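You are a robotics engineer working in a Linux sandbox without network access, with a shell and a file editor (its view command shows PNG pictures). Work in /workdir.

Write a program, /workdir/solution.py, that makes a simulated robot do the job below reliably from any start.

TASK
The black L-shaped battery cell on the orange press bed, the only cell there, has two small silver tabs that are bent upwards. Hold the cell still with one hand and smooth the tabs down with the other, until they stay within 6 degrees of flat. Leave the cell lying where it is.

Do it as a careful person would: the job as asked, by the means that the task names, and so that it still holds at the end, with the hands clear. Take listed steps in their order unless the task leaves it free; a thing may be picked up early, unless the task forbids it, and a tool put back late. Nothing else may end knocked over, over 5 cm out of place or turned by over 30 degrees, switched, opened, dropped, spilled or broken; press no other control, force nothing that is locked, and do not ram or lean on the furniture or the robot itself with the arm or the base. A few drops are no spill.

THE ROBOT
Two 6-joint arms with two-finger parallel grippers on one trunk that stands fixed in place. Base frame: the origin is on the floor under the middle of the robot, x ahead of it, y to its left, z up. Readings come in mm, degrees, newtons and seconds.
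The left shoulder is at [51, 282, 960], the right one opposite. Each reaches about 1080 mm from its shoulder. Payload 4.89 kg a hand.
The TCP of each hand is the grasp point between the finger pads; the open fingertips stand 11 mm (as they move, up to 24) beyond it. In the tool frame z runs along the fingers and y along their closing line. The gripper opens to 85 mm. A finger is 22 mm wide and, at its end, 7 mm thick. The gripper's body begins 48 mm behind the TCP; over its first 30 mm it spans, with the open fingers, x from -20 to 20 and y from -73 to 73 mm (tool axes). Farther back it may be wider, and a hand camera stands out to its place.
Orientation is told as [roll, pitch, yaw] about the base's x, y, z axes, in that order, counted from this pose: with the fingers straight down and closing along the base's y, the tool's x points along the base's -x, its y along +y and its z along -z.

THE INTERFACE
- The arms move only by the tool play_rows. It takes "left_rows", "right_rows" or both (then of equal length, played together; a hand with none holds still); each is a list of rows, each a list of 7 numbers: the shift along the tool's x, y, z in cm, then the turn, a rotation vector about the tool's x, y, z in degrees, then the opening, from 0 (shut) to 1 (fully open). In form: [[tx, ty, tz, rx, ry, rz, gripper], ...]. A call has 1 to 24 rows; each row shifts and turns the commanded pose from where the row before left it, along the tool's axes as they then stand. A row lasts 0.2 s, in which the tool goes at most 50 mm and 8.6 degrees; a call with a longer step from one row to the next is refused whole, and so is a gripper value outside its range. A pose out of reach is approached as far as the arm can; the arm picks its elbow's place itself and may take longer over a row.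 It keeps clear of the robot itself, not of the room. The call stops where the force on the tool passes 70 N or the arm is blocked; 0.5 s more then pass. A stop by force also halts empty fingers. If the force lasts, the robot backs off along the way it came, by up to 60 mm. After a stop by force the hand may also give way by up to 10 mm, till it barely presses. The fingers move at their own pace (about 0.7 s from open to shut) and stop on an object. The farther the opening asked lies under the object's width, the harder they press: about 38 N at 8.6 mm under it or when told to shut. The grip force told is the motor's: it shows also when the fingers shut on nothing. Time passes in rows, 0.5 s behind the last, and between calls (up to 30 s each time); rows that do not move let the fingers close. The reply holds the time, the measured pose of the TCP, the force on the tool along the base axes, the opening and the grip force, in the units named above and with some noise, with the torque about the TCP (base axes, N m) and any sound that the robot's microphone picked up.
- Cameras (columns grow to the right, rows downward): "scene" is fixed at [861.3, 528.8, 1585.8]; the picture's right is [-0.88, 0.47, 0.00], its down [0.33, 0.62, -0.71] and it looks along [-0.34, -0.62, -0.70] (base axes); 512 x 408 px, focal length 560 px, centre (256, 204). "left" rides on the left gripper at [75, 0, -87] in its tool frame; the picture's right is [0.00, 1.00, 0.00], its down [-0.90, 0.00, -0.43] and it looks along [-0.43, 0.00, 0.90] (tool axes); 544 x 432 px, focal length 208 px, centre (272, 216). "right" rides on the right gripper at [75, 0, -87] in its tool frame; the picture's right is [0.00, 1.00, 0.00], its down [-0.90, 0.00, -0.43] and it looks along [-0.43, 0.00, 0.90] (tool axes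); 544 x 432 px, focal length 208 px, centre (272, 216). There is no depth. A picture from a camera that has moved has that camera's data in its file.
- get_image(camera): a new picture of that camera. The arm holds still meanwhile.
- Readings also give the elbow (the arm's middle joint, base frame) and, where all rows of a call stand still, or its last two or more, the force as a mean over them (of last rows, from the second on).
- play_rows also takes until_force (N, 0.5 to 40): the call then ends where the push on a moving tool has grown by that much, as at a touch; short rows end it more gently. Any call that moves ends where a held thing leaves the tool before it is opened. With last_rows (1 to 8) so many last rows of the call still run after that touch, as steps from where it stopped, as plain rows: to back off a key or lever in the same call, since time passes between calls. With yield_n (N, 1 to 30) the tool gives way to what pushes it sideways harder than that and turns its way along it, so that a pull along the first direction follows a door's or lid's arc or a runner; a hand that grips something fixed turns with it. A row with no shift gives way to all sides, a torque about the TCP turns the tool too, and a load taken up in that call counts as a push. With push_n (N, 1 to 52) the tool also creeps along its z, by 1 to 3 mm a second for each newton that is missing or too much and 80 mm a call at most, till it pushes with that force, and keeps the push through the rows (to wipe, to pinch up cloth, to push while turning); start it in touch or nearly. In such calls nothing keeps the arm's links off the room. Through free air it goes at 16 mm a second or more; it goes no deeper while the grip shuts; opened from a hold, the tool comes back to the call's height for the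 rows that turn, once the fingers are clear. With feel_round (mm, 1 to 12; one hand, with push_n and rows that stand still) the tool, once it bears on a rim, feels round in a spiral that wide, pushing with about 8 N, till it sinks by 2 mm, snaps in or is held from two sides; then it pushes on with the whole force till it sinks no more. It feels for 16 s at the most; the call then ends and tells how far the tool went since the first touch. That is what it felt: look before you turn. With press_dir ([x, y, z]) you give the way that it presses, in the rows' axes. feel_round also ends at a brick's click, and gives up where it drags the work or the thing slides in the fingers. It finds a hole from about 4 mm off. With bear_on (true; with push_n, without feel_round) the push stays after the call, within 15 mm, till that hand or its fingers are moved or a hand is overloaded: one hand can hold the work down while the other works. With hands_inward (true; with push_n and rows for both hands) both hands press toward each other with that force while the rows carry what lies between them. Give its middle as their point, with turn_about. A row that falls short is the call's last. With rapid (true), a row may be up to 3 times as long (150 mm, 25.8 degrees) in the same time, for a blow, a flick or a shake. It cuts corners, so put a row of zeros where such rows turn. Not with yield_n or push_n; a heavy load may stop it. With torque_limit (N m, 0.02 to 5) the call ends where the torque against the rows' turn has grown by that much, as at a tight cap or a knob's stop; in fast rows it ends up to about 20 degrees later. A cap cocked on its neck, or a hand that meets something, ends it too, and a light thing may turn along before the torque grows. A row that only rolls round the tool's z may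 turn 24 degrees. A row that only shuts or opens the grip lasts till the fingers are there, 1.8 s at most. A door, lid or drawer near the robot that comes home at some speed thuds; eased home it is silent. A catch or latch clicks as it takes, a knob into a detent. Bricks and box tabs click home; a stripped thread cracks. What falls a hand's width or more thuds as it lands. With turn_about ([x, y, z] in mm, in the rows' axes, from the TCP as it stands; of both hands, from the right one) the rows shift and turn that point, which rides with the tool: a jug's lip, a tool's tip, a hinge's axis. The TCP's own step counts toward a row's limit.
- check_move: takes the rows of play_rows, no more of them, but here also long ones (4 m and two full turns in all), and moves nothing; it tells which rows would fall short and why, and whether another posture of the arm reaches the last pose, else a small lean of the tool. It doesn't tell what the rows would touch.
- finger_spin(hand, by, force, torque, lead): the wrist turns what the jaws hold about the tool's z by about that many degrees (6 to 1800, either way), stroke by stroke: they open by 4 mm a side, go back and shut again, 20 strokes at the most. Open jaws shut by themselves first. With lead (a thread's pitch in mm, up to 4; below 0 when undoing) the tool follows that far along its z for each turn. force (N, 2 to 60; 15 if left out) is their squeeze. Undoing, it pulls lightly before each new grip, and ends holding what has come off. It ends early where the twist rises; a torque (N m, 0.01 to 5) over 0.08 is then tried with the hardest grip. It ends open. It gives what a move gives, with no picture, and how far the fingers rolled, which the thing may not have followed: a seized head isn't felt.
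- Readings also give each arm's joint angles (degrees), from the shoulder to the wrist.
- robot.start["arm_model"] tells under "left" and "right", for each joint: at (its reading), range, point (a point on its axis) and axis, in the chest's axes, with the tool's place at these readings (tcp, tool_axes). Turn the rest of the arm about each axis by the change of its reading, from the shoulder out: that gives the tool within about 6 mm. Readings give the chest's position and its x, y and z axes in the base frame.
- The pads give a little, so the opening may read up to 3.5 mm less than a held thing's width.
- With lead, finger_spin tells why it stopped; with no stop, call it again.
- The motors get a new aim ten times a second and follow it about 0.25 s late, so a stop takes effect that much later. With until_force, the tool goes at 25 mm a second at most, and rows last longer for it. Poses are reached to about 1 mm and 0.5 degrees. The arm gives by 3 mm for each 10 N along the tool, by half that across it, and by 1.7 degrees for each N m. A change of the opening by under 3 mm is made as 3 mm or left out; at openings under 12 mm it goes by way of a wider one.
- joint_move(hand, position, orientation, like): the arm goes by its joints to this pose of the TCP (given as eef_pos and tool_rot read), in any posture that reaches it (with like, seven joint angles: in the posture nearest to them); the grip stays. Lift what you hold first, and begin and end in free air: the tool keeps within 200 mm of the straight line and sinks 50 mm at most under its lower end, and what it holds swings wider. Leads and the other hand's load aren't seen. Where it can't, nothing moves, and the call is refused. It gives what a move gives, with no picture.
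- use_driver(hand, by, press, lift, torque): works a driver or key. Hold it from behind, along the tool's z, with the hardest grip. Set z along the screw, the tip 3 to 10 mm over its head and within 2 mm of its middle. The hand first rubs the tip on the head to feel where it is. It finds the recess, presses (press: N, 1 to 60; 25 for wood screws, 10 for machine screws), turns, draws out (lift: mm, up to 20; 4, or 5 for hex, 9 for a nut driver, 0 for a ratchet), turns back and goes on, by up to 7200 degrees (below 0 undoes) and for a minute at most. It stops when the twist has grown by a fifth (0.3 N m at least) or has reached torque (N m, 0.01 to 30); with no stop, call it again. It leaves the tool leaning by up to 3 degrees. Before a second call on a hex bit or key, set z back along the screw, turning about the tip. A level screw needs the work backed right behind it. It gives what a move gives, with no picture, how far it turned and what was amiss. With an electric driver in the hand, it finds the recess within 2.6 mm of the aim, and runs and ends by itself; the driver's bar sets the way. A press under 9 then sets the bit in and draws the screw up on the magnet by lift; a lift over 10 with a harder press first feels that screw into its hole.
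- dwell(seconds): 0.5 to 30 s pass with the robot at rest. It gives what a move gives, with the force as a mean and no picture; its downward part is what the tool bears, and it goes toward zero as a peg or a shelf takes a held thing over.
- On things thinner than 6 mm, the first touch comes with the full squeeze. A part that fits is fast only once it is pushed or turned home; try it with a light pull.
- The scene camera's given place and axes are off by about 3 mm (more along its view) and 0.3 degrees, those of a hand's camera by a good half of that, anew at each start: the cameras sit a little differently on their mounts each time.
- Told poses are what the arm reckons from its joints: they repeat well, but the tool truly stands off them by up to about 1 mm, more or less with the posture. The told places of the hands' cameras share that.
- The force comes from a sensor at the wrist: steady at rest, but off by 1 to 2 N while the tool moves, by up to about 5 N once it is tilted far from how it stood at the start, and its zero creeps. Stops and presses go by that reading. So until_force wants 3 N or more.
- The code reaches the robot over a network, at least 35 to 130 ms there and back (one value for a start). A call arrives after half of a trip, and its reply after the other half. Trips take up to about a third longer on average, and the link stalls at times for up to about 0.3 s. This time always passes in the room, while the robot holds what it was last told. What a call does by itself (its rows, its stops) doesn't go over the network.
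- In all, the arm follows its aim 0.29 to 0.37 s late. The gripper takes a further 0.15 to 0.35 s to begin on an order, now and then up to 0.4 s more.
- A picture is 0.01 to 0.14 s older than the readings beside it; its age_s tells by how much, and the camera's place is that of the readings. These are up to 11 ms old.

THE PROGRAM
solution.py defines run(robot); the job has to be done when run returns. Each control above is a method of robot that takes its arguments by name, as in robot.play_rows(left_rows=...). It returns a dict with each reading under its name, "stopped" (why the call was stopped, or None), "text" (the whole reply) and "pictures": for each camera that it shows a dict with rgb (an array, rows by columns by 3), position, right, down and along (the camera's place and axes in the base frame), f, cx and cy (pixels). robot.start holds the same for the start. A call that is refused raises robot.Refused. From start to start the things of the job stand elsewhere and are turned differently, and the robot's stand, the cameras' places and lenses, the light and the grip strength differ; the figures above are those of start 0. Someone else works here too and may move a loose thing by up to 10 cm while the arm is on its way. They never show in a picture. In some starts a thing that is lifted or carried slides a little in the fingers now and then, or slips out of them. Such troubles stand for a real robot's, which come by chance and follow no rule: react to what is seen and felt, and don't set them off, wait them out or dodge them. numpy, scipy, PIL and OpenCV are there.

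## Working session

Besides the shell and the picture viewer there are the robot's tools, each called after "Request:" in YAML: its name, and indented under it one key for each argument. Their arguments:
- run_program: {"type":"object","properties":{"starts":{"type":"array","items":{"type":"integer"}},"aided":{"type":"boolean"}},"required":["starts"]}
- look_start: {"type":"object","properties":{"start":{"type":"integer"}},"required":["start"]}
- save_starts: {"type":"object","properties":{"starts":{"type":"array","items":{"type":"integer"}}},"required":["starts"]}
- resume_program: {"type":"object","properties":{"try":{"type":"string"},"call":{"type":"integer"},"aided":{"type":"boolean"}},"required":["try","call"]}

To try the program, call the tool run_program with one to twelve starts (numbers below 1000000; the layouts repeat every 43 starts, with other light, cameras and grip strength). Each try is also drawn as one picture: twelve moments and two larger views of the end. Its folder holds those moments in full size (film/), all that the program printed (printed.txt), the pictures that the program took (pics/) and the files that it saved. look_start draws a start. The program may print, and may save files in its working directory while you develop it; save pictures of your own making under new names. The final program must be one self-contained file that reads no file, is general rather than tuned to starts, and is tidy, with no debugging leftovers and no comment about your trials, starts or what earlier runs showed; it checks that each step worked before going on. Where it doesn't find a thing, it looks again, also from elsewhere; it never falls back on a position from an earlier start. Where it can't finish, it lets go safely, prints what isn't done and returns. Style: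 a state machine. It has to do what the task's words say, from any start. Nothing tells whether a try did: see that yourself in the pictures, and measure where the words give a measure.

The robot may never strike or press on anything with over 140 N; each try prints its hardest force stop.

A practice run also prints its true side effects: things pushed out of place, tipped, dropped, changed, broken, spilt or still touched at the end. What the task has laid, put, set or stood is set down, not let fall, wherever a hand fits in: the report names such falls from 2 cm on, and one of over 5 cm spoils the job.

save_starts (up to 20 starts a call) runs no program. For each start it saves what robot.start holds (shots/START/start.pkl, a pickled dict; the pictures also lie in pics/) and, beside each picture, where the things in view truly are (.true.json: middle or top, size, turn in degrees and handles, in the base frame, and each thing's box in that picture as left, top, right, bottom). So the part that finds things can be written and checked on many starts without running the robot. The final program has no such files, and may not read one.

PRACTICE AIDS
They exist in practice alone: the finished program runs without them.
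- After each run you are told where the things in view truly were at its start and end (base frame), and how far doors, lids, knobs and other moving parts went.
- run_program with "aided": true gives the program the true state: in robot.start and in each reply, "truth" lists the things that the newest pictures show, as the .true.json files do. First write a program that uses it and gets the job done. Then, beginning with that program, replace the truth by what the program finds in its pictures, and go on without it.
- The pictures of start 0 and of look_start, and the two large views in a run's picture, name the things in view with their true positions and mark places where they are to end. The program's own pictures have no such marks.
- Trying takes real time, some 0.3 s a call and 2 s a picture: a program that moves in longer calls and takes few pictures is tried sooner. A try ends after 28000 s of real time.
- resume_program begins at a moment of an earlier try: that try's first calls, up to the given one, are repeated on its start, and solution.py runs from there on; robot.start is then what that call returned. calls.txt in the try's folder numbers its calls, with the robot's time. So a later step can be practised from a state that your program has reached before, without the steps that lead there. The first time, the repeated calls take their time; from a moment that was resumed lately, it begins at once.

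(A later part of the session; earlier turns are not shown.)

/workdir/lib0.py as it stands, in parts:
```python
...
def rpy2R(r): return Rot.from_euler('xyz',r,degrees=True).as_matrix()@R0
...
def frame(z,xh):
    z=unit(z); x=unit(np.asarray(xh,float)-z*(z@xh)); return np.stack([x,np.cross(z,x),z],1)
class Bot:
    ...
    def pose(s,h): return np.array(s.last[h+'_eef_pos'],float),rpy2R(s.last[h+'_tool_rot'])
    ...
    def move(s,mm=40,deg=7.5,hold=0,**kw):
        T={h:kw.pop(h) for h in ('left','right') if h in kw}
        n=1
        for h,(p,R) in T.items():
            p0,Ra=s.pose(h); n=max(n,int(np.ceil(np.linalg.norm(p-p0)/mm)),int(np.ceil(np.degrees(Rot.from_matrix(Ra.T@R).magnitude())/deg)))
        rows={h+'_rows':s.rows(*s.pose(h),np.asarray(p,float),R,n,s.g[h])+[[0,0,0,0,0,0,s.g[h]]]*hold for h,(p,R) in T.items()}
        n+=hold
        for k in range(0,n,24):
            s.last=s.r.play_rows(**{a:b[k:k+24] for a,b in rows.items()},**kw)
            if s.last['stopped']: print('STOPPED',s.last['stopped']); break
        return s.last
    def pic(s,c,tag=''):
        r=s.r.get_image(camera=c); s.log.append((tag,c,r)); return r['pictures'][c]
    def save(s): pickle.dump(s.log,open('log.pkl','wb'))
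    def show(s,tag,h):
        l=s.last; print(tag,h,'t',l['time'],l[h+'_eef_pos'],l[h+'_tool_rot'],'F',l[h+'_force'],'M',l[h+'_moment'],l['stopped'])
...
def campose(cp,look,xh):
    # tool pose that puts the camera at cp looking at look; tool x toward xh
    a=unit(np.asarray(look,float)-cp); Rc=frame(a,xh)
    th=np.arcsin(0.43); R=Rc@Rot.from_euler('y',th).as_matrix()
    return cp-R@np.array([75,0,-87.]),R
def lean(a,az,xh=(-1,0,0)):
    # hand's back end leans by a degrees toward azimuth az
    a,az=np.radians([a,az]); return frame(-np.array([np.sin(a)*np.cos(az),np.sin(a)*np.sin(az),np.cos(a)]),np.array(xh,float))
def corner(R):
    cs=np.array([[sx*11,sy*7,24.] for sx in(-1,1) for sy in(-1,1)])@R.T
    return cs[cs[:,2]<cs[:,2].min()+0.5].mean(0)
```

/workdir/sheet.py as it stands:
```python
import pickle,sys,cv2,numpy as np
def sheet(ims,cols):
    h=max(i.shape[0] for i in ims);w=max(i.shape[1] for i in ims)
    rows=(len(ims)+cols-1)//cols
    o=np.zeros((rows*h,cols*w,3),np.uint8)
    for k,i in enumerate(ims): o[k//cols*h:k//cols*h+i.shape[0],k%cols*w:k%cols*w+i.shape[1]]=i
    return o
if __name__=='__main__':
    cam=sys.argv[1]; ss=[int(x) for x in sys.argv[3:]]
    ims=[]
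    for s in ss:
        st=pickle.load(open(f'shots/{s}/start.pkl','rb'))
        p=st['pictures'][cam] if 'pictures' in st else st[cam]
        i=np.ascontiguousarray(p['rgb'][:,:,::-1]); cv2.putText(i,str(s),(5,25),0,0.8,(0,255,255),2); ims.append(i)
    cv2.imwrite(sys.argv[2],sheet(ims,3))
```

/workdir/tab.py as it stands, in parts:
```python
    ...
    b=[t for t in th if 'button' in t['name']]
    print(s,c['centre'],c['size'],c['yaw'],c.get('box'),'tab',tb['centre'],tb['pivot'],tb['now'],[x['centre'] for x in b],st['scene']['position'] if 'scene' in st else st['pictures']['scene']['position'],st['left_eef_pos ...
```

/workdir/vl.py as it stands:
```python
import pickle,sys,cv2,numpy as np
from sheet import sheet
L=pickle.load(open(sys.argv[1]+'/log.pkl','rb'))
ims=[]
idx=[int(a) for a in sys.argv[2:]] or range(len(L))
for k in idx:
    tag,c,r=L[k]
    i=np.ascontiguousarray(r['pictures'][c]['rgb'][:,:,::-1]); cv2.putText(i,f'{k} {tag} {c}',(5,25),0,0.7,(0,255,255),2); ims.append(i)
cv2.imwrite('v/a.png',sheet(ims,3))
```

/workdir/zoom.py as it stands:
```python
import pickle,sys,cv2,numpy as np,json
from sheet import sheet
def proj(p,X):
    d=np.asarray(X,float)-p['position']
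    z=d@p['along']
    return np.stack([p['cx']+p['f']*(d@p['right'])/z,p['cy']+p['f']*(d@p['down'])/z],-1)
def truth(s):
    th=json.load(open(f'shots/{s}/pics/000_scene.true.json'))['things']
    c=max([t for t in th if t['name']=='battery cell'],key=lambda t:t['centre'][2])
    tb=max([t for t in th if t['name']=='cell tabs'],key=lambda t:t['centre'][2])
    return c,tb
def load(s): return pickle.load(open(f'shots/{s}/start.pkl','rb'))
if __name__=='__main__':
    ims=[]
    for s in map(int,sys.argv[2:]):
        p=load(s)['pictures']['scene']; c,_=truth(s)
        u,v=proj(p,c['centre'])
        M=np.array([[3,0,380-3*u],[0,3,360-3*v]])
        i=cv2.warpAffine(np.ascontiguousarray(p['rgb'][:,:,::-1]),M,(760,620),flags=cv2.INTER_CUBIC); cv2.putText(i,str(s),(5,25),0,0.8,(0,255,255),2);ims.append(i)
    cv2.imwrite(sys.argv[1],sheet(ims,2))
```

```bash
cd /workdir; cut -c1-200 runs/005_start0/printed.txt | head -40; python3 vl.py runs/005_start0
```

```text
above right t 5.7 [800.5, 10.4, 903.6] [0.2, -0.2, 0.0] F [-0.6, 1.0, -0.3] M [-0.12, -0.09, 0.0] None
STOPPED stopped in row 12 (right hand): the force on the tool changed by as much as was asked; the commanded pose now lies on the row's line, as far along as the tool got
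touch right t 8.8 [800.7, 10.3, 898.8] [-0.3, 0.0, 0.0] F [0.5, 0.5, 1.1] M [-0.06, 0.06, 0.0] stopped in row 12 (right hand): the force on the tool changed by as much as was asked; the commanded pose
   z 874.8 [0.4, 0.4, 0.2] [-0.06, 0.07, -0.01]
   z 874.8 [0.4, 0.5, 2.4] [-0.06, 0.06, 0.0]
   z 874.8 [0.2, 0.3, 4.5] [-0.05, 0.1, 0.01]
   z 874.8 [0.1, 0.1, 6.2] [-0.04, 0.12, -0.01]
above right t 21.9 [800.4, 10.6, 905.9] [0.4, -25.2, -0.1] F [-1.0, 0.2, 0.8] M [-0.05, -0.09, -0.02] None
STOPPED stopped in row 11 (right hand): the force on the tool changed by as much as was asked; the commanded pose now lies on the row's line, as far along as the tool got
touch right t 24.8 [799.7, 9.4, 901.2] [-0.1, -25.0, 0.1] F [-0.5, 1.0, 2.2] M [-0.12, -0.05, -0.06] stopped in row 11 (right hand): the force on the tool changed by as much as was asked; the commande
   z 874.8 [-0.8, 0.5, 1.4] [-0.09, -0.05, -0.05]
   z 874.8 [-0.5, 0.6, 3.8] [-0.11, -0.05, -0.05]
   z 874.8 [-0.8, 0.5, 5.3] [-0.14, -0.06, -0.07]
   z 874.7 [-1.0, 0.2, 7.0] [-0.13, -0.04, -0.04]
above right t 38.1 [799.8, 7.2, 904.7] [25.1, 0.3, -0.1] F [-0.5, 0.2, -1.4] M [0.09, -0.07, 0.01] None
STOPPED stopped in row 13 (right hand): the force on the tool changed by as much as was asked; the commanded pose now lies on the row's line, as far along as the tool got
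touch right t 41.5 [799.6, 6.2, 898.2] [24.9, -0.1, -0.1] F [-0.4, 0.3, -0.6] M [0.13, -0.07, 0.0] stopped in row 13 (right hand): the force on the tool changed by as much as was asked; the commanded 
   z 873.48 [-0.5, 0.0, -1.2] [0.12, -0.07, 0.01]
   z 873.38 [-0.6, 0.5, 1.2] [0.12, -0.06, 0.0]
   z 873.39 [-0.9, 0.3, 2.9] [0.15, -0.04, 0.0]
   z 873.39 [-1.6, 0.4, 4.6] [0.13, -0.07, -0.01]
above right t 54.4 [802.0, 6.4, 906.3] [23.5, -19.2, -8.5] F [-1.6, 0.8, -0.1] M [-0.1, -0.23, -0.09] None
STOPPED stopped in row 12 (right hand): the force on the tool changed by as much as was asked; the commanded pose now lies on the row's line, as far along as the tool got
touch right t 57.7 [802.0, 6.4, 900.6] [23.8, -19.1, -8.1] F [-0.7, 1.1, 0.4] M [-0.05, -0.21, -0.08] stopped in row 12 (right hand): the force on the tool changed by as much as was asked; the command
   z 873.58 [-0.9, 1.1, -0.6] [-0.06, -0.21, -0.08]
   z 873.59 [-0.7, 1.2, 1.6] [-0.04, -0.22, -0.07]
   z 873.59 [-1.1, 0.8, 3.3] [0.0, -0.23, -0.06]
   z 873.48 [-1.6, 0.9, 4.9] [-0.02, -0.25, -0.1]
above left t 72.8 [861.8, 93.6, 912.2] [-27.9, -18.3, 9.7] F [0.9, 1.0, 0.2] M [-0.05, 0.1, -0.08] None
STOPPED stopped in row 16 (left hand): the force on the tool changed by as much as was asked; the commanded pose now lies on the row's line, as far along as the tool got
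touch left t 76.5 [862.7, 93.1, 903.6] [-28.0, -18.3, 9.7] F [1.2, 0.4, 1.7] M [0.01, 0.12, -0.04] stopped in row 16 (left hand): the force on the tool changed by as much as was asked; the commanded p
   z [799.96  39.01 881.68] [-1.2, 0.1, -1.3] [0.09, -0.17, -0.03] L [1.5, 0.6, 0.7] 17.9
   z [799.96  39.01 880.98] [-1.3, -0.3, -1.0] [0.13, -0.17, -0.04] L [1.2, 0.8, 0.9] 17.9
   z [799.96  39.01 881.08] [-1.0, -0.2, -0.9] [0.11, -0.13, -0.03] L [1.2, 0.5, 0.8] 17.9
   z [800.06  39.11 879.88] [-1.1, -0.2, -1.2] [0.12, -0.14, -0.02] L [1.3, 0.7, 0.9] 17.9
   z [799.86  39.07 878.97] [-0.8, -0.5, -1.5] [0.17, -0.12, -0.01] L [1.1, 0.6, 1.0] 15.5
   z [799.76  38.97 877.97] [-0.5, -0.2, -1.1] [0.1, -0.08, 0.01] L [1.2, 0.8, 0.7] 11.0
   z [799.76  38.97 877.97] [-0.5, -0.5, -1.1] [0.14, -0.07, 0.02] L [1.2, 0.7, 0.9] 11.2
   z [799.86  39.01 877.08] [-0.7, 0.1, -0.6] [0.05, -0.12, 0.0] L [1.5, 0.5, 0.9] 6.7
   z [799.66  38.91 875.88] [-0.9, -0.2, -0.7] [0.1, -0.13, -0.01] L [1.2, 0.7, 0.9] 2.0
```

View /workdir/v/a.png

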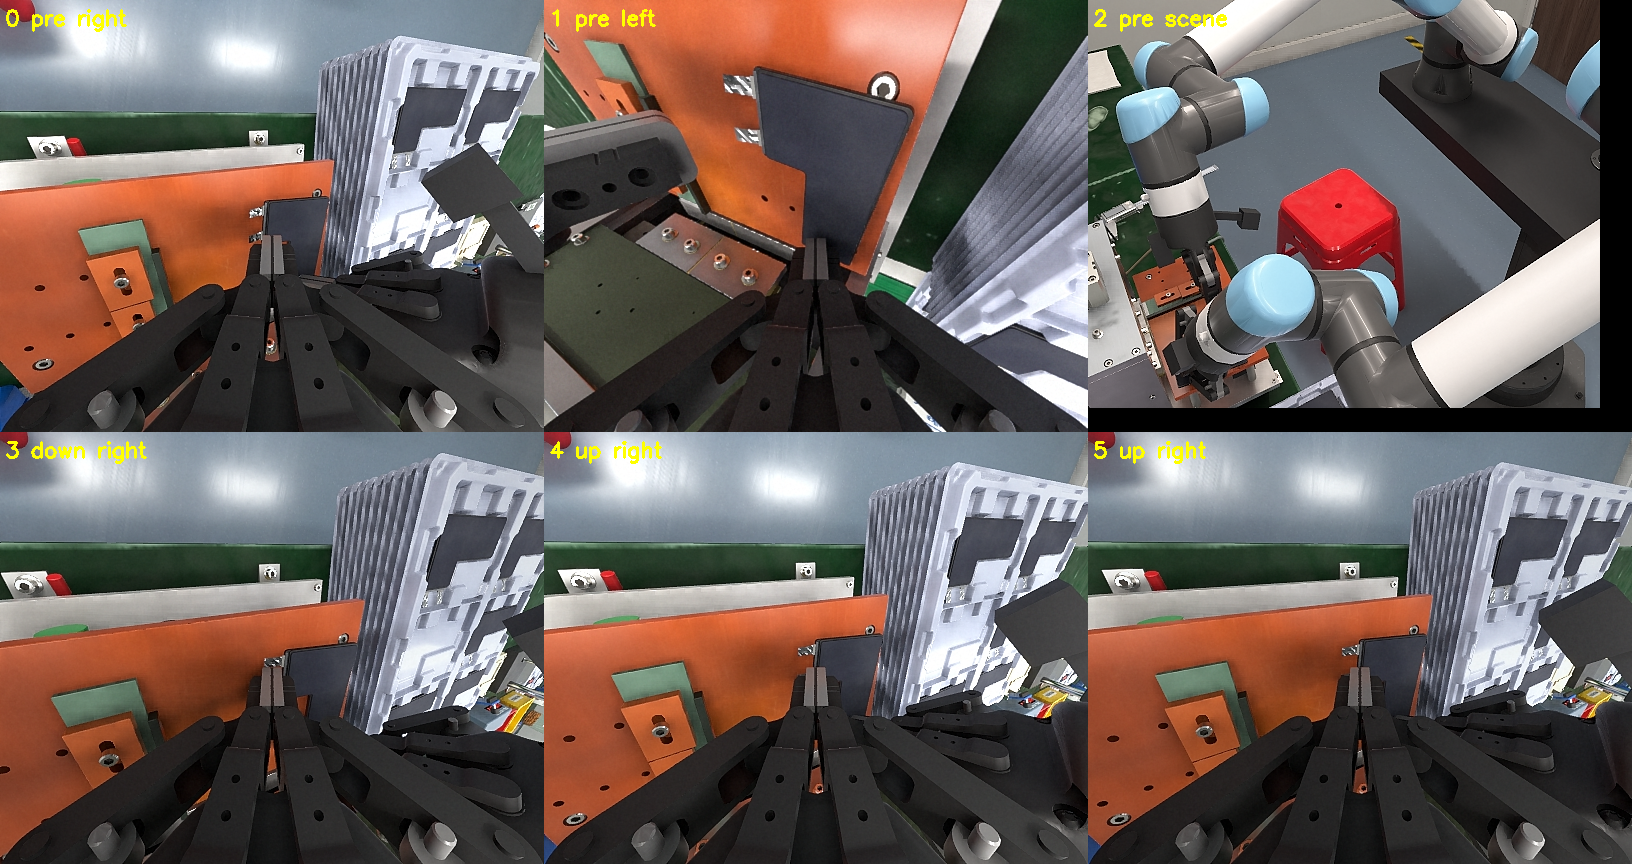

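```bash
cd /workdir; cat > e3.py <<'E'
def run(robot):
    b=Bot(robot)
    b.g={'left':0.,'right':0.}
    P=np.array([520,150,1100.])
    def view(cp,look,xh):
        p,R=campose(cp,look,xh); R2=R@Rot.from_euler('y',-22,degrees=True).as_matrix(); return cp-R2@np.array([75,0,-87.]),R2
    b.move(left=(P,lean(0,0)),right=view(P+np.array([0,-300,90.]),P+[0,0,90],[0,0,-1]) if 0 else b.pose('right'))
    for k,(cp,look,xh) in enumerate([(P+np.array([0,-260,60.]),P+[0,0,60],[0,-0.1,-1]),]):
        pass
    # right tool upright-ish, camera facing the left hand
    R=frame([0,1,-0.55],[0,0,1]); cp=P+np.array([0,-280,110.])
    R=frame([0,1,0.2],[-1,0,0]) if 0 else frame([0.0,np.sin(np.radians(50)),-np.cos(np.radians(50))],[0,-1,0])
    b.move(right=(cp-R@np.array([75,0,-87.]),R)); b.show('v','right')
    R=frame([0.7,0.7,-0.3],[-0.7,0.7,0]) 
    for name,R in (('A',frame([-np.sin(np.radians(0)),1,0.0],[-1,0,0])),):
        R=Rot.from_euler('z',-45,degrees=True).as_matrix()@R
        cp=P+np.array([0,-280,90.])
        b.move(right=(cp-R@np.array([75,0,-87.]),R)); b.show('v','right')
        for yaw in (0,45,90,135):
            b.move(left=(P,rpy2R([0,0,yaw]))); b.show('v','left'); b.pic('right',f'y{yaw}')
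        b.move(right=(cp+[0,140,-90]-R@np.array([75,0,-87.]),R)); b.show('v','right')
        for yaw in (90,0):
            b.move(left=(P,rpy2R([0,0,yaw]))); b.show('v','left'); b.pic('right',f'n{yaw}')
    b.move(right=(np.array([520,-250,1150.]),lean(0,0)))
    b.move(right=(np.array([800,-200,1150.]),lean(30,-120)),left=(np.array([800,200,1150.]),lean(30,120)))
    b.pic('right','p');b.pic('left','p')
    b.move(right=(np.array([700,-100,1100.]),lean(60,180)),left=(np.array([700,200,1100.]),lean(60,180)))
    b.pic('right','p');b.pic('left','p')
    b.save()
E
cat lib0.py e3.py > solution.py
```

```text
(no output)
```

Request:
run_program:
  starts: [0]
  aided: true

```text
start 0: the program ran to its end; ended at 34 s after 23 calls; force stops 0; side effects: none; picture: runs/006_start0/film.png
truly, at the start (base frame, mm): battery cell middle [833.0, 80.0, 877.0], turned 175.0 degrees; cell tabs middle [799.0, 46.0, 878.0], turned to 18.0 degrees (shut 0.0, open 20.0); battery cell middle [730.0, 249.0, 862.0], turned -89.0 degrees; battery cell middle [727.0, 372.0, 862.0], turned -89.0 degrees; cell tabs middle [768.0, 219.0, 863.0], turned to 12.7 degrees (shut 0.0, open 20.0); cell tabs middle [764.0, 343.0, 863.0], turned to 17.4 degrees (shut 0.0, open 20.0); green press button middle [768.0, -60.0, 836.0], slid to -0.0 (shut 0.0, open 3.0); cell tray middle [826.0, 313.0, 861.0], turned -89.0 degrees; battery cell middle [826.0, 375.0, 862.0], turned -88.0 degrees; cell tray middle [826.0, 313.0, 852.0], turned -89.0 degrees; cell tray middle [826.0, 313.0, 842.0], turned -89.0 degrees
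truly, at the end (base frame, mm): battery cell middle [833.0, 80.0, 877.0], turned 175.0 degrees; cell tabs middle [799.0, 46.0, 878.0], turned to 18.0 degrees (shut 0.0, open 20.0); battery cell middle [730.0, 249.0, 862.0], turned -89.0 degrees; cell tabs middle [768.0, 219.0, 863.0], turned to 12.7 degrees (shut 0.0, open 20.0); cell tabs middle [764.0, 343.0, 863.0], turned to 17.4 degrees (shut 0.0, open 20.0); cell tray middle [826.0, 313.0, 861.0], turned -89.0 degrees; press ram middle [929.0, 0.0, 931.0], slid to 0.0 (shut 0.0, open 10.0); cell tray middle [826.0, 313.0, 852.0], turned -89.0 degrees; cell tray middle [826.0, 313.0, 842.0], turned -89.0 degrees; battery cell middle [826.0, 375.0, 862.0], turned -88.0 degrees; cell tray middle [826.0, 313.0, 833.0], turned -89.0 degrees; cell tabs middle [863.0, 345.0, 863.0], turned to 17.4 degrees (shut 0.0, open 20.0); cell tray middle [826.0, 313.0, 823.0], turned -89.0 degrees; battery cell middle [928.0, 253.0, 862.0], turned -89.0 degrees; cell tray middle [826.0, 313.0, 814.0], turned -89.0 degrees; cell tabs middle [965.0, 223.0, 863.0], turned to 16.5 degrees (shut 0.0, open 20.0)
truly, parts that move: cell tabs turns from 0 (shut) to 20 (open) degrees: 18 at the start, 18 to 18 on the way, 18 at the end; cell tabs turns from 0 (shut) to 20 (open) degrees: 12.7 at the start, 12.7 to 12.7 on the way, 12.7 at the end; cell tabs turns from 0 (shut) to 20 (open) degrees: 17.4 at the start, 17.4 to 17.4 on the way, 17.4 at the end; green press button slides from 0 (shut) to 3 (open) mm: -0 at the start, -0 to -0 on the way, -0 at the end; press ram slides from 0 (shut) to 10 (open) mm: 0 at the start, 0 to 0 on the way, 0 at the end; counter reset button slides from 0 (shut) to 2 (open) mm: -0 at the start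, -0 to -0 on the way, -0 at the end; cell tabs turns from 0 (shut) to 20 (open) degrees: 17.4 at the start, 17.4 to 17.4 on the way, 17.4 at the end; cell tabs turns from 0 (shut) to 20 (open) degrees: 16.5 at the start, 16.5 to 16.5 on the way, 16.5 at the end
v right t 5.3 [520.3, -15.2, 1211.7] [0.0, -50.2, 90.0] F [-1.4, -0.3, -2.3] M [0.34, -0.16, -0.06] None
v right t 9.3 [634.3, -121.8, 1190.3] [89.9, -0.2, -45.0] F [-2.1, -0.1, -1.1] M [0.15, -0.17, -0.13] None
v left t 10.4 [519.9, 150.1, 1099.7] [-0.2, 0.0, -0.1] F [0.6, 0.7, 0.2] M [-0.09, 0.1, 0.0] None
v left t 12.8 [520.3, 149.9, 1100.3] [0.1, 0.2, 45.1] F [0.0, 0.2, 0.1] M [-0.04, 0.01, -0.01] None
v left t 15.0 [520.1, 150.0, 1099.4] [0.0, -0.2, 90.2] F [0.0, 0.2, 0.3] M [-0.04, 0.0, -0.01] None
v left t 17.2 [519.5, 150.2, 1100.4] [-0.2, 0.0, 134.9] F [0.4, 0.2, 0.1] M [-0.03, 0.04, -0.02] None
v right t 19.2 [634.3, 18.7, 1100.2] [89.9, -0.2, -45.0] F [-2.2, -0.2, -1.2] M [0.15, -0.19, -0.13] None
v left t 21.3 [519.8, 150.1, 1100.3] [0.0, 0.2, 90.1] F [0.0, -0.1, 0.2] M [0.02, 0.01, -0.02] None
v left t 24.9 [519.9, 150.1, 1100.3] [-0.1, 0.4, 0.1] F [0.1, -0.1, 0.3] M [0.02, 0.0, -0.01] None
```

```bash
cd /workdir; cat > m2.py <<'E'
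from rect import *
from lib0 import *
L=pickle.load(open('runs/006_start0/log.pkl','rb'))
ims=[]
for tag,c,r in L[:6]:
    if tag not in('y0','y90','n0','n90'): continue
    p=r['pictures'][c]; P=np.array(r['left_eef_pos'])
    res=0.45 if tag[0]=='y' else 0.2
    a=np.arange(-350,350)*res; zz=np.arange(720,0,-1)*res-35
    A,Z=np.meshgrid(a,zz)
    uv=proj(p,P+np.stack([A,0*A,Z],-1)).astype(np.float32)
    i=cv2.remap(np.ascontiguousarray(p['rgb'][:,:,::-1]),uv[...,0]-.5,uv[...,1]-.5,cv2.INTER_CUBIC)
    i=(255*(i/255.)**0.6).astype(np.uint8)
    st=20 if tag[0]=='y' else 10
    for x in range(-160,161,st):
        cc=int(350+x/res); cv2.putText(i,str(x),(cc-10,12),0,0.35,(0,0,255),1)
        for z in range(-40,300,st):
            rr=int(720-(z+35)/res); cv2.circle(i,(cc,rr),1,(0,0,255),-1)
            if x==0: cv2.putText(i,str(-z),(0,rr+4),0,0.4,(0,0,255),1)
    ims.append(i)
cv2.imwrite('v/b.png',sheet(ims,2))
E
python3 m2.py; python3 vl.py runs/006_start0 1 3 6 7 8 9
```

```text
Traceback (most recent call last):
  File "/workdir/m2.py", line 7, in <module>
    p=r['pictures'][c]; P=np.array(r['left_eef_pos'])
                                   ~^^^^^^^^^^^^^^^^
KeyError: 'left_eef_pos'
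```

View /workdir/v/b.png

```text
The path /workdir/v/b.png does not exist. Please provide a valid path.
```

View /workdir/v/a.png

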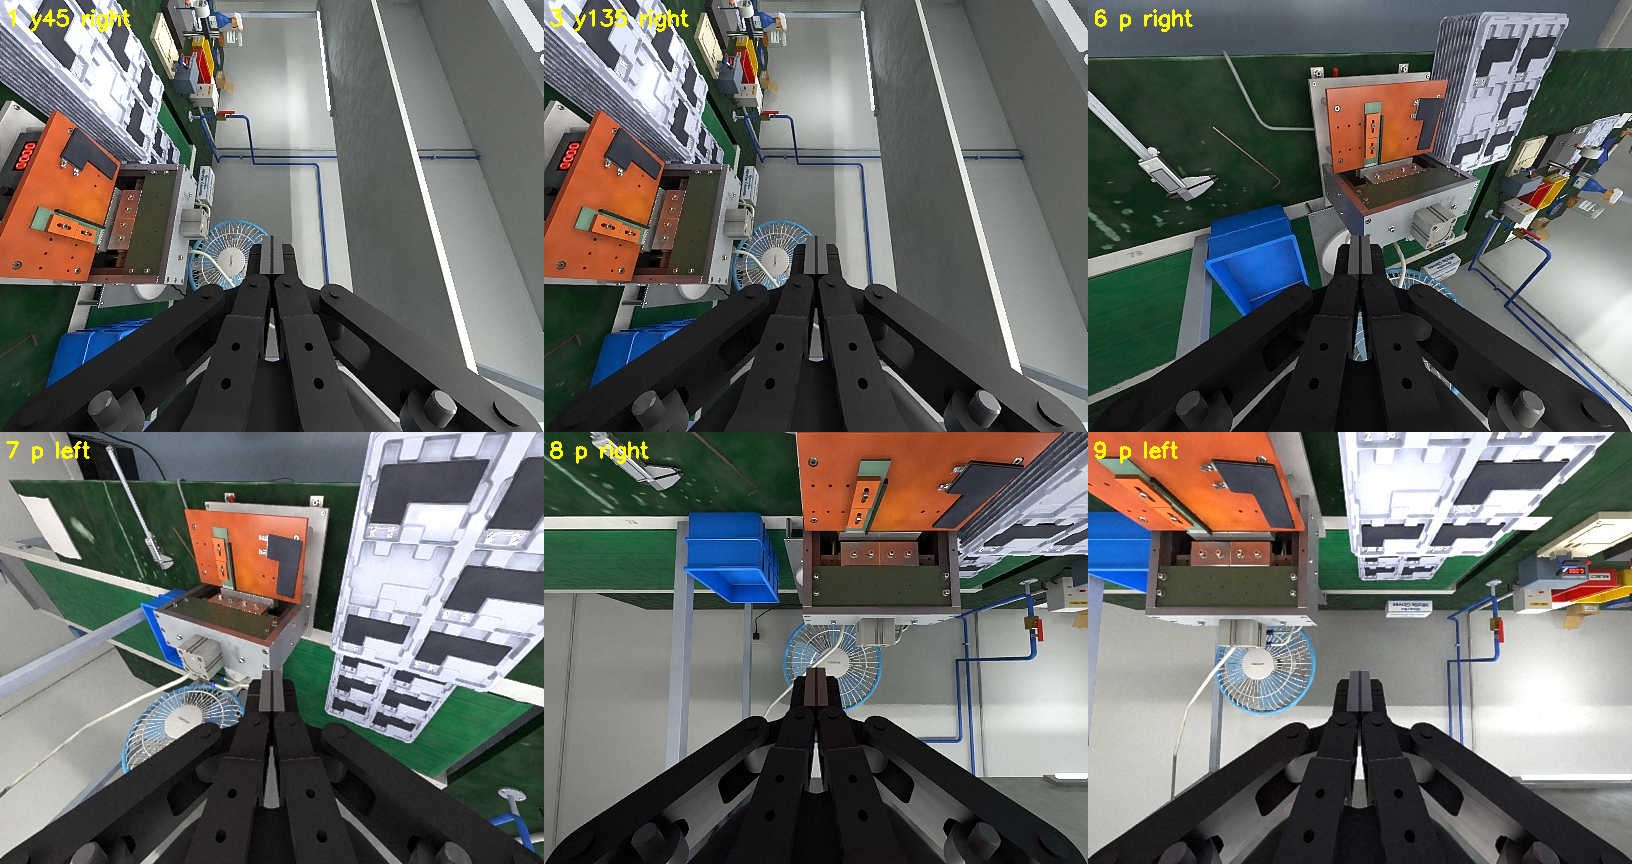

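```bash
cd /workdir; sed -i "s/r=s.r.get_image(camera=c); s.log.append((tag,c,r))/r=s.r.get_image(camera=c); r['last']=s.last; s.log.append((tag,c,r))/" lib0.py
cat > e3.py <<'E'
def run(robot):
    b=Bot(robot)
    b.g={'left':0.,'right':0.}
    P=np.array([520,150,1100.])
    R=frame([0,1,0.0],[-1,0,0]); R=Rot.from_euler('z',-5,degrees=True).as_matrix()@R
    cp=P+np.array([0,-300,100.])
    b.move(left=(P,lean(0,0)),right=(cp-R@np.array([75,0,-87.]),R)); b.show('v','right')
    for yaw in (0,90):
        b.move(left=(P,rpy2R([0,0,yaw]))); b.show('v','left'); b.pic('right',f'y{yaw}')
    R=Rot.from_euler('z',-15,degrees=True).as_matrix()@R
    b.move(right=(cp+[0,130,-85]-R@np.array([75,0,-87.]),R)); b.show('v','right')
    for yaw in (90,0):
        b.move(left=(P,rpy2R([0,0,yaw]))); b.show('v','left'); b.pic('right',f'n{yaw}')
    b.save()
E
cat lib0.py e3.py > solution.py; sed -i "s/r\['left_eef_pos'\]/r['last']['left_eef_pos']/; s/006_start0/007_start0/" m2.py
```

```text
(no output)
```

Request:
run_program:
  starts: [0]
  aided: true

```text
start 0: the program ran to its end; ended at 15 s after 10 calls; force stops 0; side effects: none; picture: runs/007_start0/film.png
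truly, at the start (base frame, mm): battery cell middle [833.0, 80.0, 877.0], turned 175.0 degrees; cell tabs middle [799.0, 46.0, 878.0], turned to 18.0 degrees (shut 0.0, open 20.0); battery cell middle [730.0, 249.0, 862.0], turned -89.0 degrees; battery cell middle [727.0, 372.0, 862.0], turned -89.0 degrees; cell tabs middle [768.0, 219.0, 863.0], turned to 12.7 degrees (shut 0.0, open 20.0); cell tabs middle [764.0, 343.0, 863.0], turned to 17.4 degrees (shut 0.0, open 20.0); green press button middle [768.0, -60.0, 836.0], slid to -0.0 (shut 0.0, open 3.0); cell tray middle [826.0, 313.0, 861.0], turned -89.0 degrees; battery cell middle [826.0, 375.0, 862.0], turned -88.0 degrees; cell tray middle [826.0, 313.0, 852.0], turned -89.0 degrees; cell tray middle [826.0, 313.0, 842.0], turned -89.0 degrees
truly, at the end (base frame, mm): battery cell middle [833.0, 80.0, 877.0], turned 175.0 degrees; cell tabs middle [799.0, 46.0, 878.0], turned to 18.0 degrees (shut 0.0, open 20.0); battery cell middle [730.0, 249.0, 862.0], turned -89.0 degrees; green press button middle [768.0, -60.0, 836.0], slid to -0.0 (shut 0.0, open 3.0); cell tabs middle [768.0, 219.0, 863.0], turned to 12.7 degrees (shut 0.0, open 20.0); press ram middle [929.0, 0.0, 931.0], slid to 0.0 (shut 0.0, open 10.0); battery cell middle [727.0, 372.0, 862.0], turned -89.0 degrees; cell tabs middle [764.0, 343.0, 863.0], turned to 17.4 degrees (shut 0.0, open 20.0); cell tray middle [826.0, 313.0, 861.0], turned -89.0 degrees; cell tray middle [826.0, 313.0, 852.0], turned -89.0 degrees; cell tray middle [826.0, 313.0, 842.0], turned -89.0 degrees; battery cell middle [826.0, 375.0, 862.0], turned -88.0 degrees; cell tray middle [826.0, 313.0, 833.0], turned -89.0 degrees; cell tray middle [826.0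, 313.0, 823.0], turned -89.0 degrees; battery cell middle [928.0, 253.0, 862.0], turned -89.0 degrees
truly, parts that move: cell tabs turns from 0 (shut) to 20 (open) degrees: 18 at the start, 18 to 18 on the way, 18 at the end; cell tabs turns from 0 (shut) to 20 (open) degrees: 12.7 at the start, 12.7 to 12.7 on the way, 12.7 at the end; cell tabs turns from 0 (shut) to 20 (open) degrees: 17.4 at the start, 17.4 to 17.4 on the way, 17.4 at the end; green press button slides from 0 (shut) to 3 (open) mm: -0 at the start, -0 to -0 on the way, -0 at the end; press ram slides from 0 (shut) to 10 (open) mm: 0 at the start, 0 to 0 on the way, 0 at the end
v right t 3.5 [600.2, -73.2, 1199.2] [87.1, -0.3, -4.8] F [-2.0, -1.3, -3.0] M [0.53, -0.12, -0.14] None
v left t 4.5 [520.4, 150.2, 1099.7] [-0.1, -0.3, 0.4] F [0.2, 0.3, 0.4] M [-0.03, 0.04, -0.01] None
v left t 8.0 [520.2, 149.6, 1099.8] [0.0, 0.2, 89.7] F [-0.1, -0.2, -0.4] M [0.04, -0.02, -0.01] None
v right t 10.2 [619.7, 36.8, 1114.7] [90.1, 0.3, -20.0] F [-1.8, -0.6, -3.0] M [0.47, -0.21, -0.09] None
v left t 11.3 [520.2, 149.8, 1099.8] [0.4, -0.1, 90.2] F [-0.2, 0.1, 0.0] M [-0.01, -0.03, -0.02] None
v left t 14.8 [520.1, 150.0, 1099.8] [-0.1, -0.1, -0.2] F [-0.1, 0.1, -0.1] M [-0.02, -0.01, -0.02] None
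```

```bash
cd /workdir; ls runs; python3 m2.py
```

```text
004_start0
005_start0
006_start0
007_start0
```

View /workdir/v/b.png

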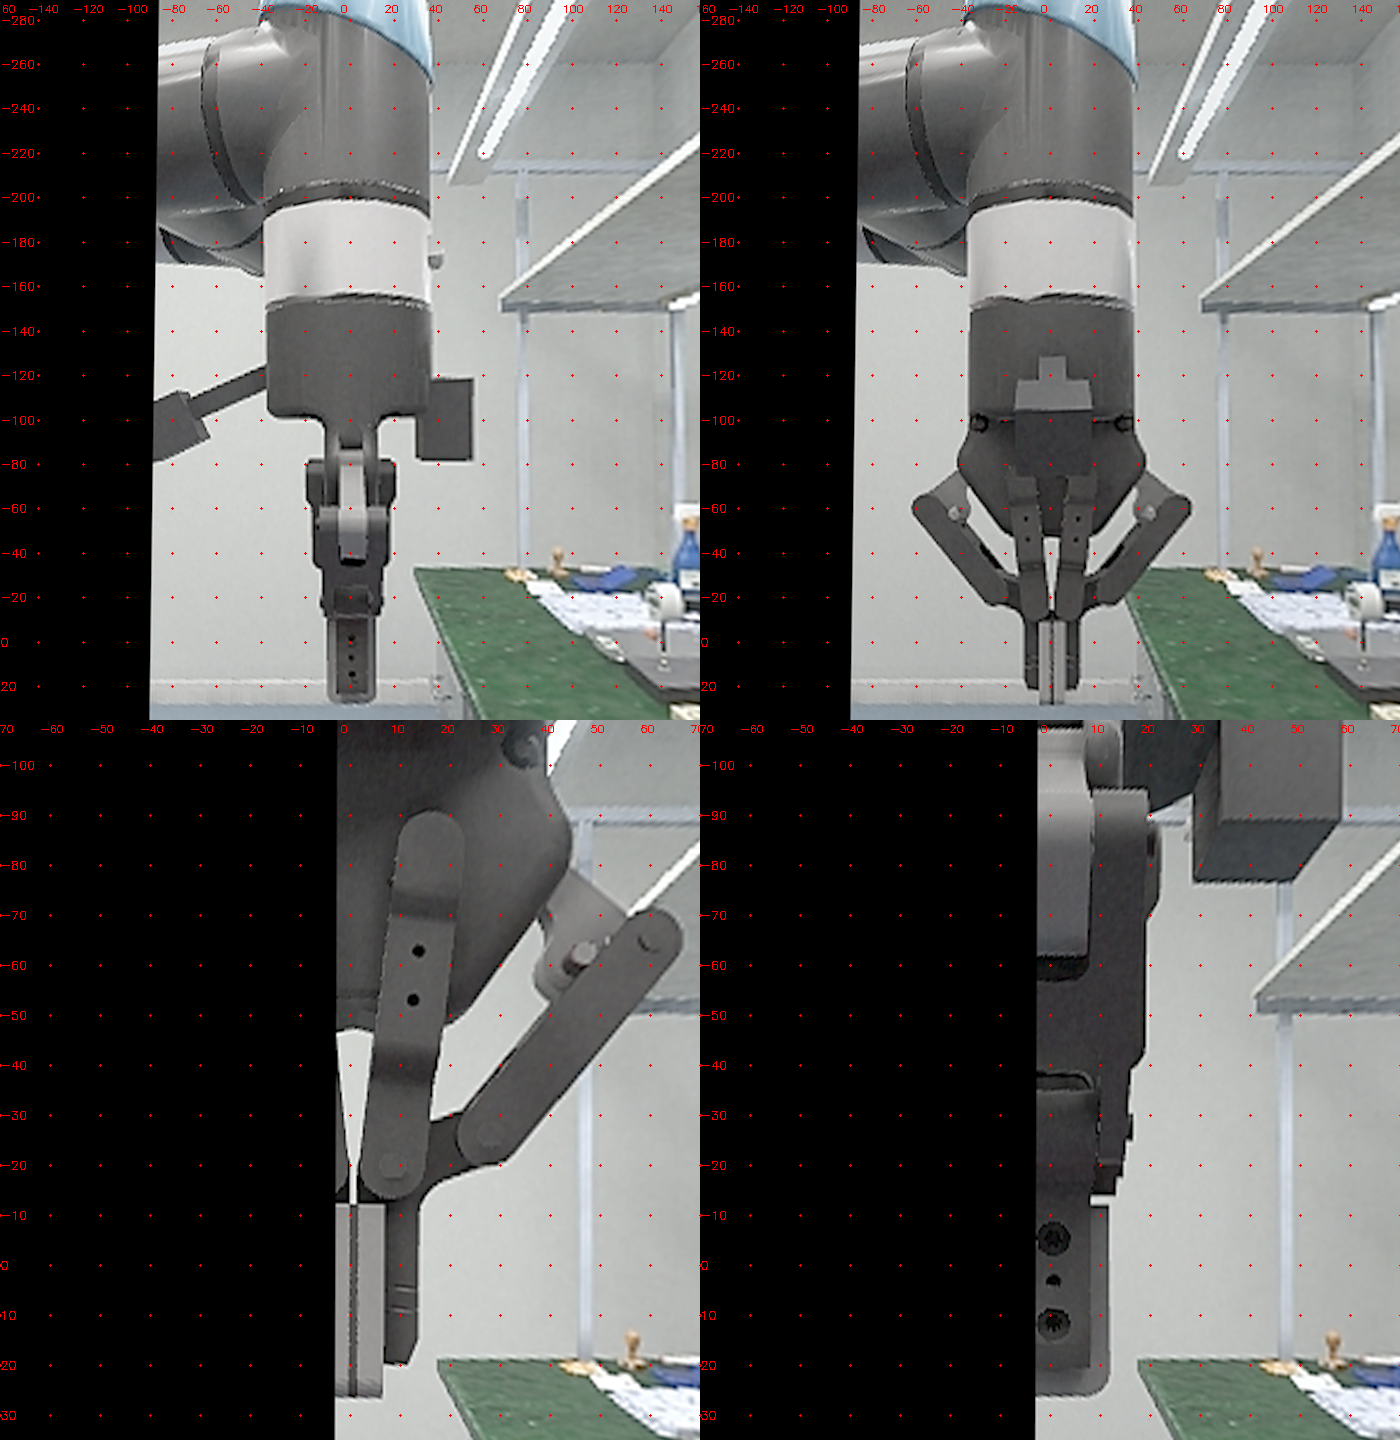

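```bash
cd /workdir; cat > m3.py <<'E'
from rect import *
L=pickle.load(open('runs/006_start0/log.pkl','rb'))
P=[L[k][2]['pictures'][L[k][1]] for k in (0,6,7,8,9)]
def tri(obs):
    A=np.zeros((3,3));b=np.zeros(3)
    for p,(u,v) in obs:
        d=p['along']+p['right']*(u-p['cx'])/p['f']+p['down']*(v-p['cy'])/p['f'];d/=np.linalg.norm(d);M=np.eye(3)-np.outer(d,d);A+=M;b+=M@p['position']
    return np.linalg.solve(A,b).round()
print('top front right',tri([(P[3],(804-544,613-432)),(P[4],(1146-1088,613-432)),(P[2],(160,612-432))]))
print('top front left',tri([(P[3],(962-544,613-432)),(P[4],(1302-1088,613-432)),(P[2],(286,652-432))]))
boxes=[((760,896),(-118,118),(867,875)),((903,990),(-100,100),(800,1003)),((920,975),(-28,28),(1003,1040)),((1010,1050),(-290,-250),(760,1520)),((980,1400),(-900,1500),(1520,1545)),((855,895),(-62,-22),(875,887))]
ims=[]
for p in P[1:]:
    i=cv2.resize(np.ascontiguousarray(p['rgb'][:,:,::-1]),None,fx=1.6,fy=1.6,interpolation=cv2.INTER_CUBIC)
    for bx in boxes:
        cs=np.array([[x,y,z] for x in bx[0] for y in bx[1] for z in bx[2]],float)
        for a in range(8):
            for k in (1,2,4):
                if not a&k:
                    pts=np.linspace(cs[a],cs[a|k],30); pts=pts[(pts-p['position'])@p['along']>20]
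                    if len(pts)>1: cv2.polylines(i,[(proj(p,pts)*1.6).astype(np.int32)],False,(255,0,255),1)
    ims.append(i)
cv2.imwrite('v/a.png',sheet(ims,2))
E
python3 m3.py
```

```text
top front right [ 900. -120. 1000.]
top front left [905. 126. 998.]
```

View /workdir/v/a.png

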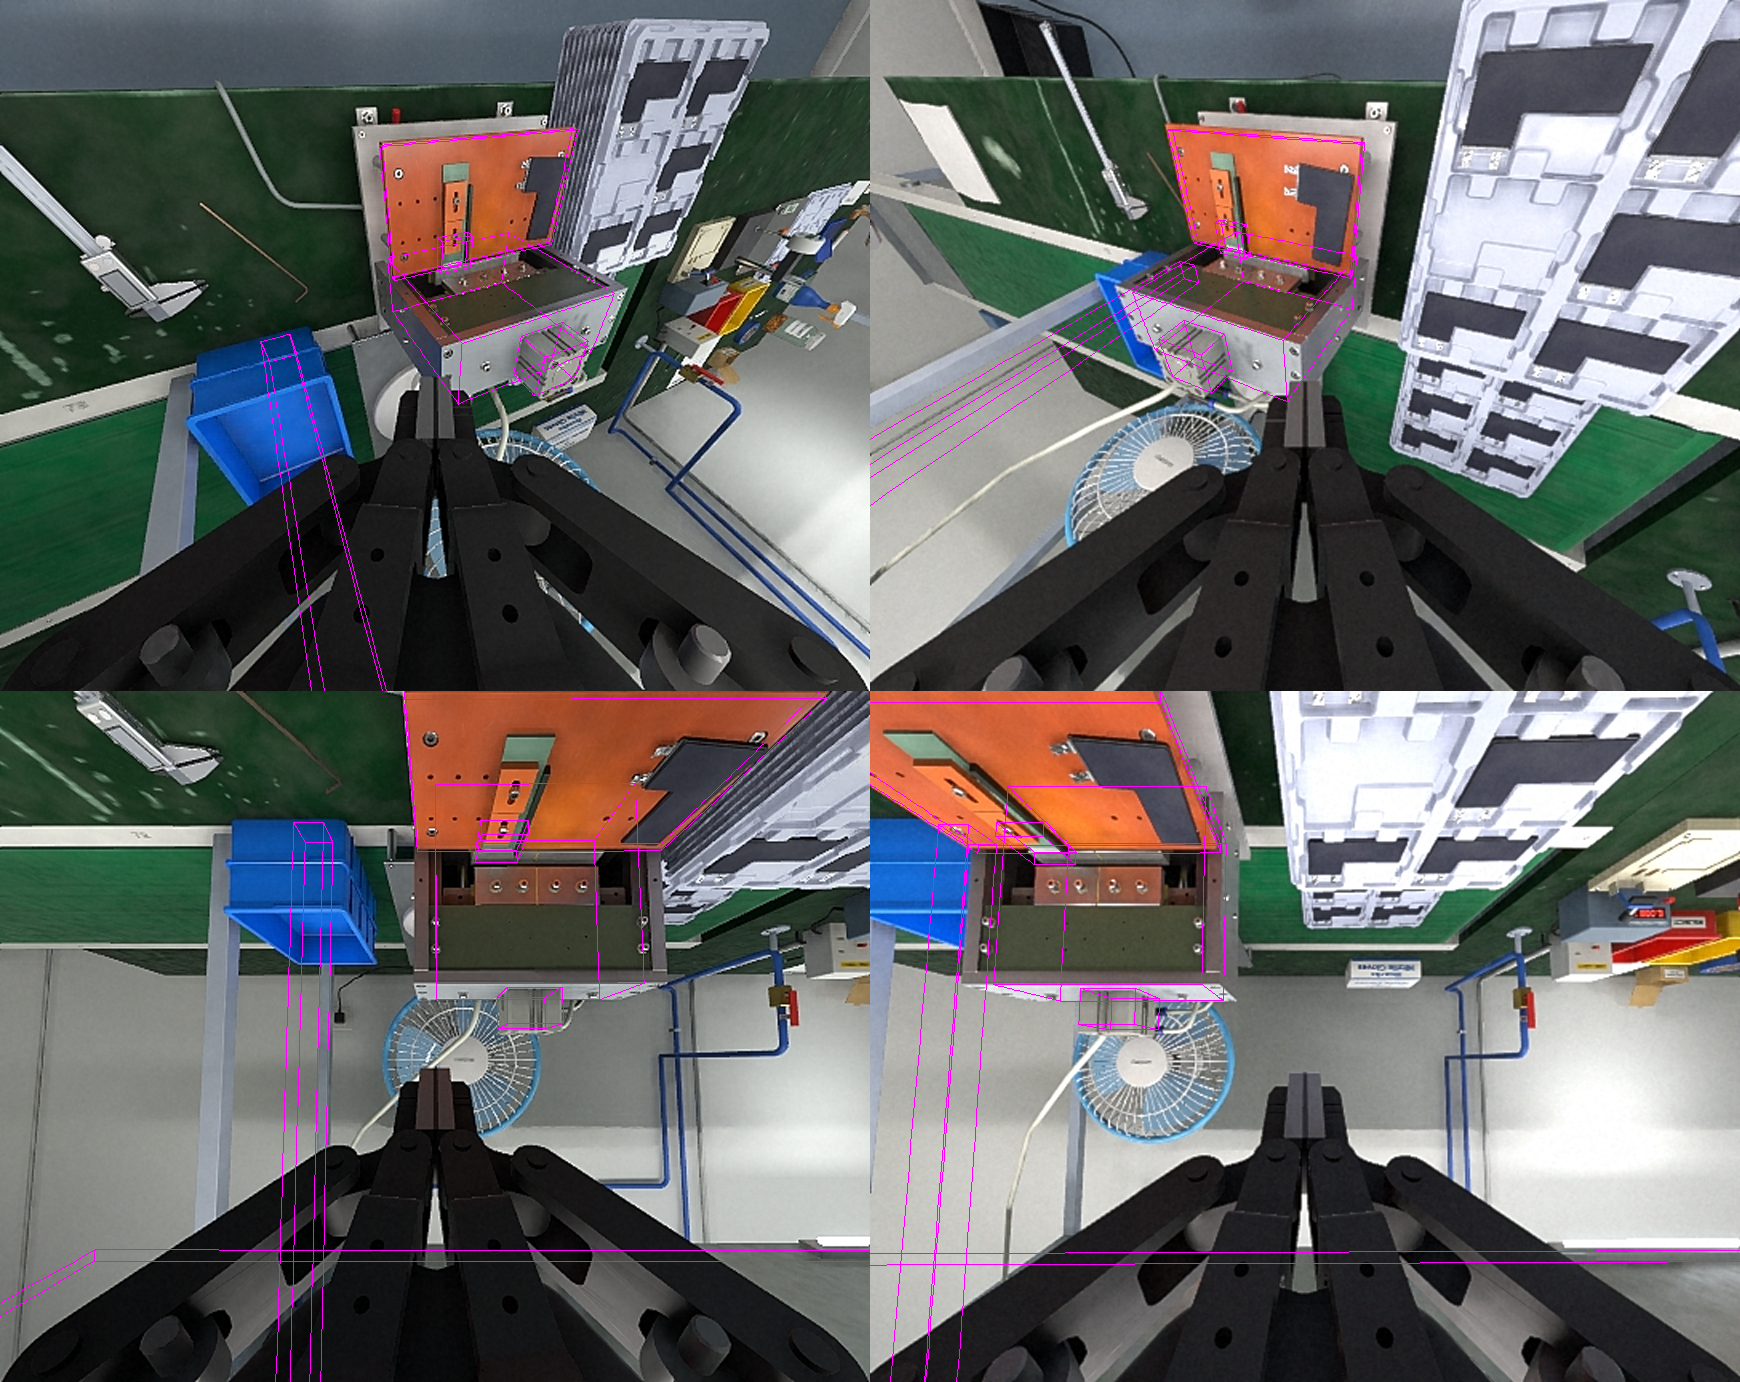

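```bash
cd /workdir; sed -i "s/print('STOPPED',s.last\['stopped'\]); break/(None if 'until_force' in kw else print('STOPPED',s.last['stopped'])); break/" lib0.py
cat > e4.py <<'E'
def run(robot):
    b=Bot(robot)
    b.g={'left':0.,'right':0.}
    b.move(left=b.pose('left'),right=(np.array([750,0,1050.]),lean(0,0)))
    out=[]
    for a,az in ((0,0),(8,-90),(16,-90),(24,-90),(32,-90),(42,-90),(12,90),(25,90),(12,180),(25,180),(38,180),(20,-135),(35,-135),(35,-160),(35,-110)):
        R=lean(a,az)
        P=np.array([800,10,875.])-corner(R)
        b.move(right=(P+[0,0,25],R)); b.move(right=(P+[0,0,3],R))
        r0=robot.dwell(seconds=1.5); b.last=r0
        b.move(right=(P+[0,0,-5],R),mm=1.5,until_force=4)
        p,Rm=b.pose('right'); b.move(right=(p+[0,0,-2],Rm),hold=2); p1=b.pose('right')[0]; f1=b.last['right_force']
        p,Rm=b.pose('right'); b.move(right=(p+[0,0,-5],Rm),hold=2)
        r1=robot.dwell(seconds=1.5); b.last=r1; p,Rm=b.pose('right')
        F=np.array(r1['right_force'])-r0['right_force']; M=np.array(r1['right_moment'])-r0['right_moment']
        rz=875-p[2]; ry=(M[0]*1000+rz*F[1])/F[2]; rx=(rz*F[0]-M[1]*1000)/F[2]
        print(a,az,'h',round(p1[2]-875,2),f1,round(p[2]-875,2),'down',(-Rm[2]).round(3),'F',F.round(1),'contact tool',(Rm.T@[rx,ry,rz]).round(1))
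        b.move(right=(P+[0,0,25],R))
E
cat lib0.py e4.py > solution.py
```

```text
(no output)
```

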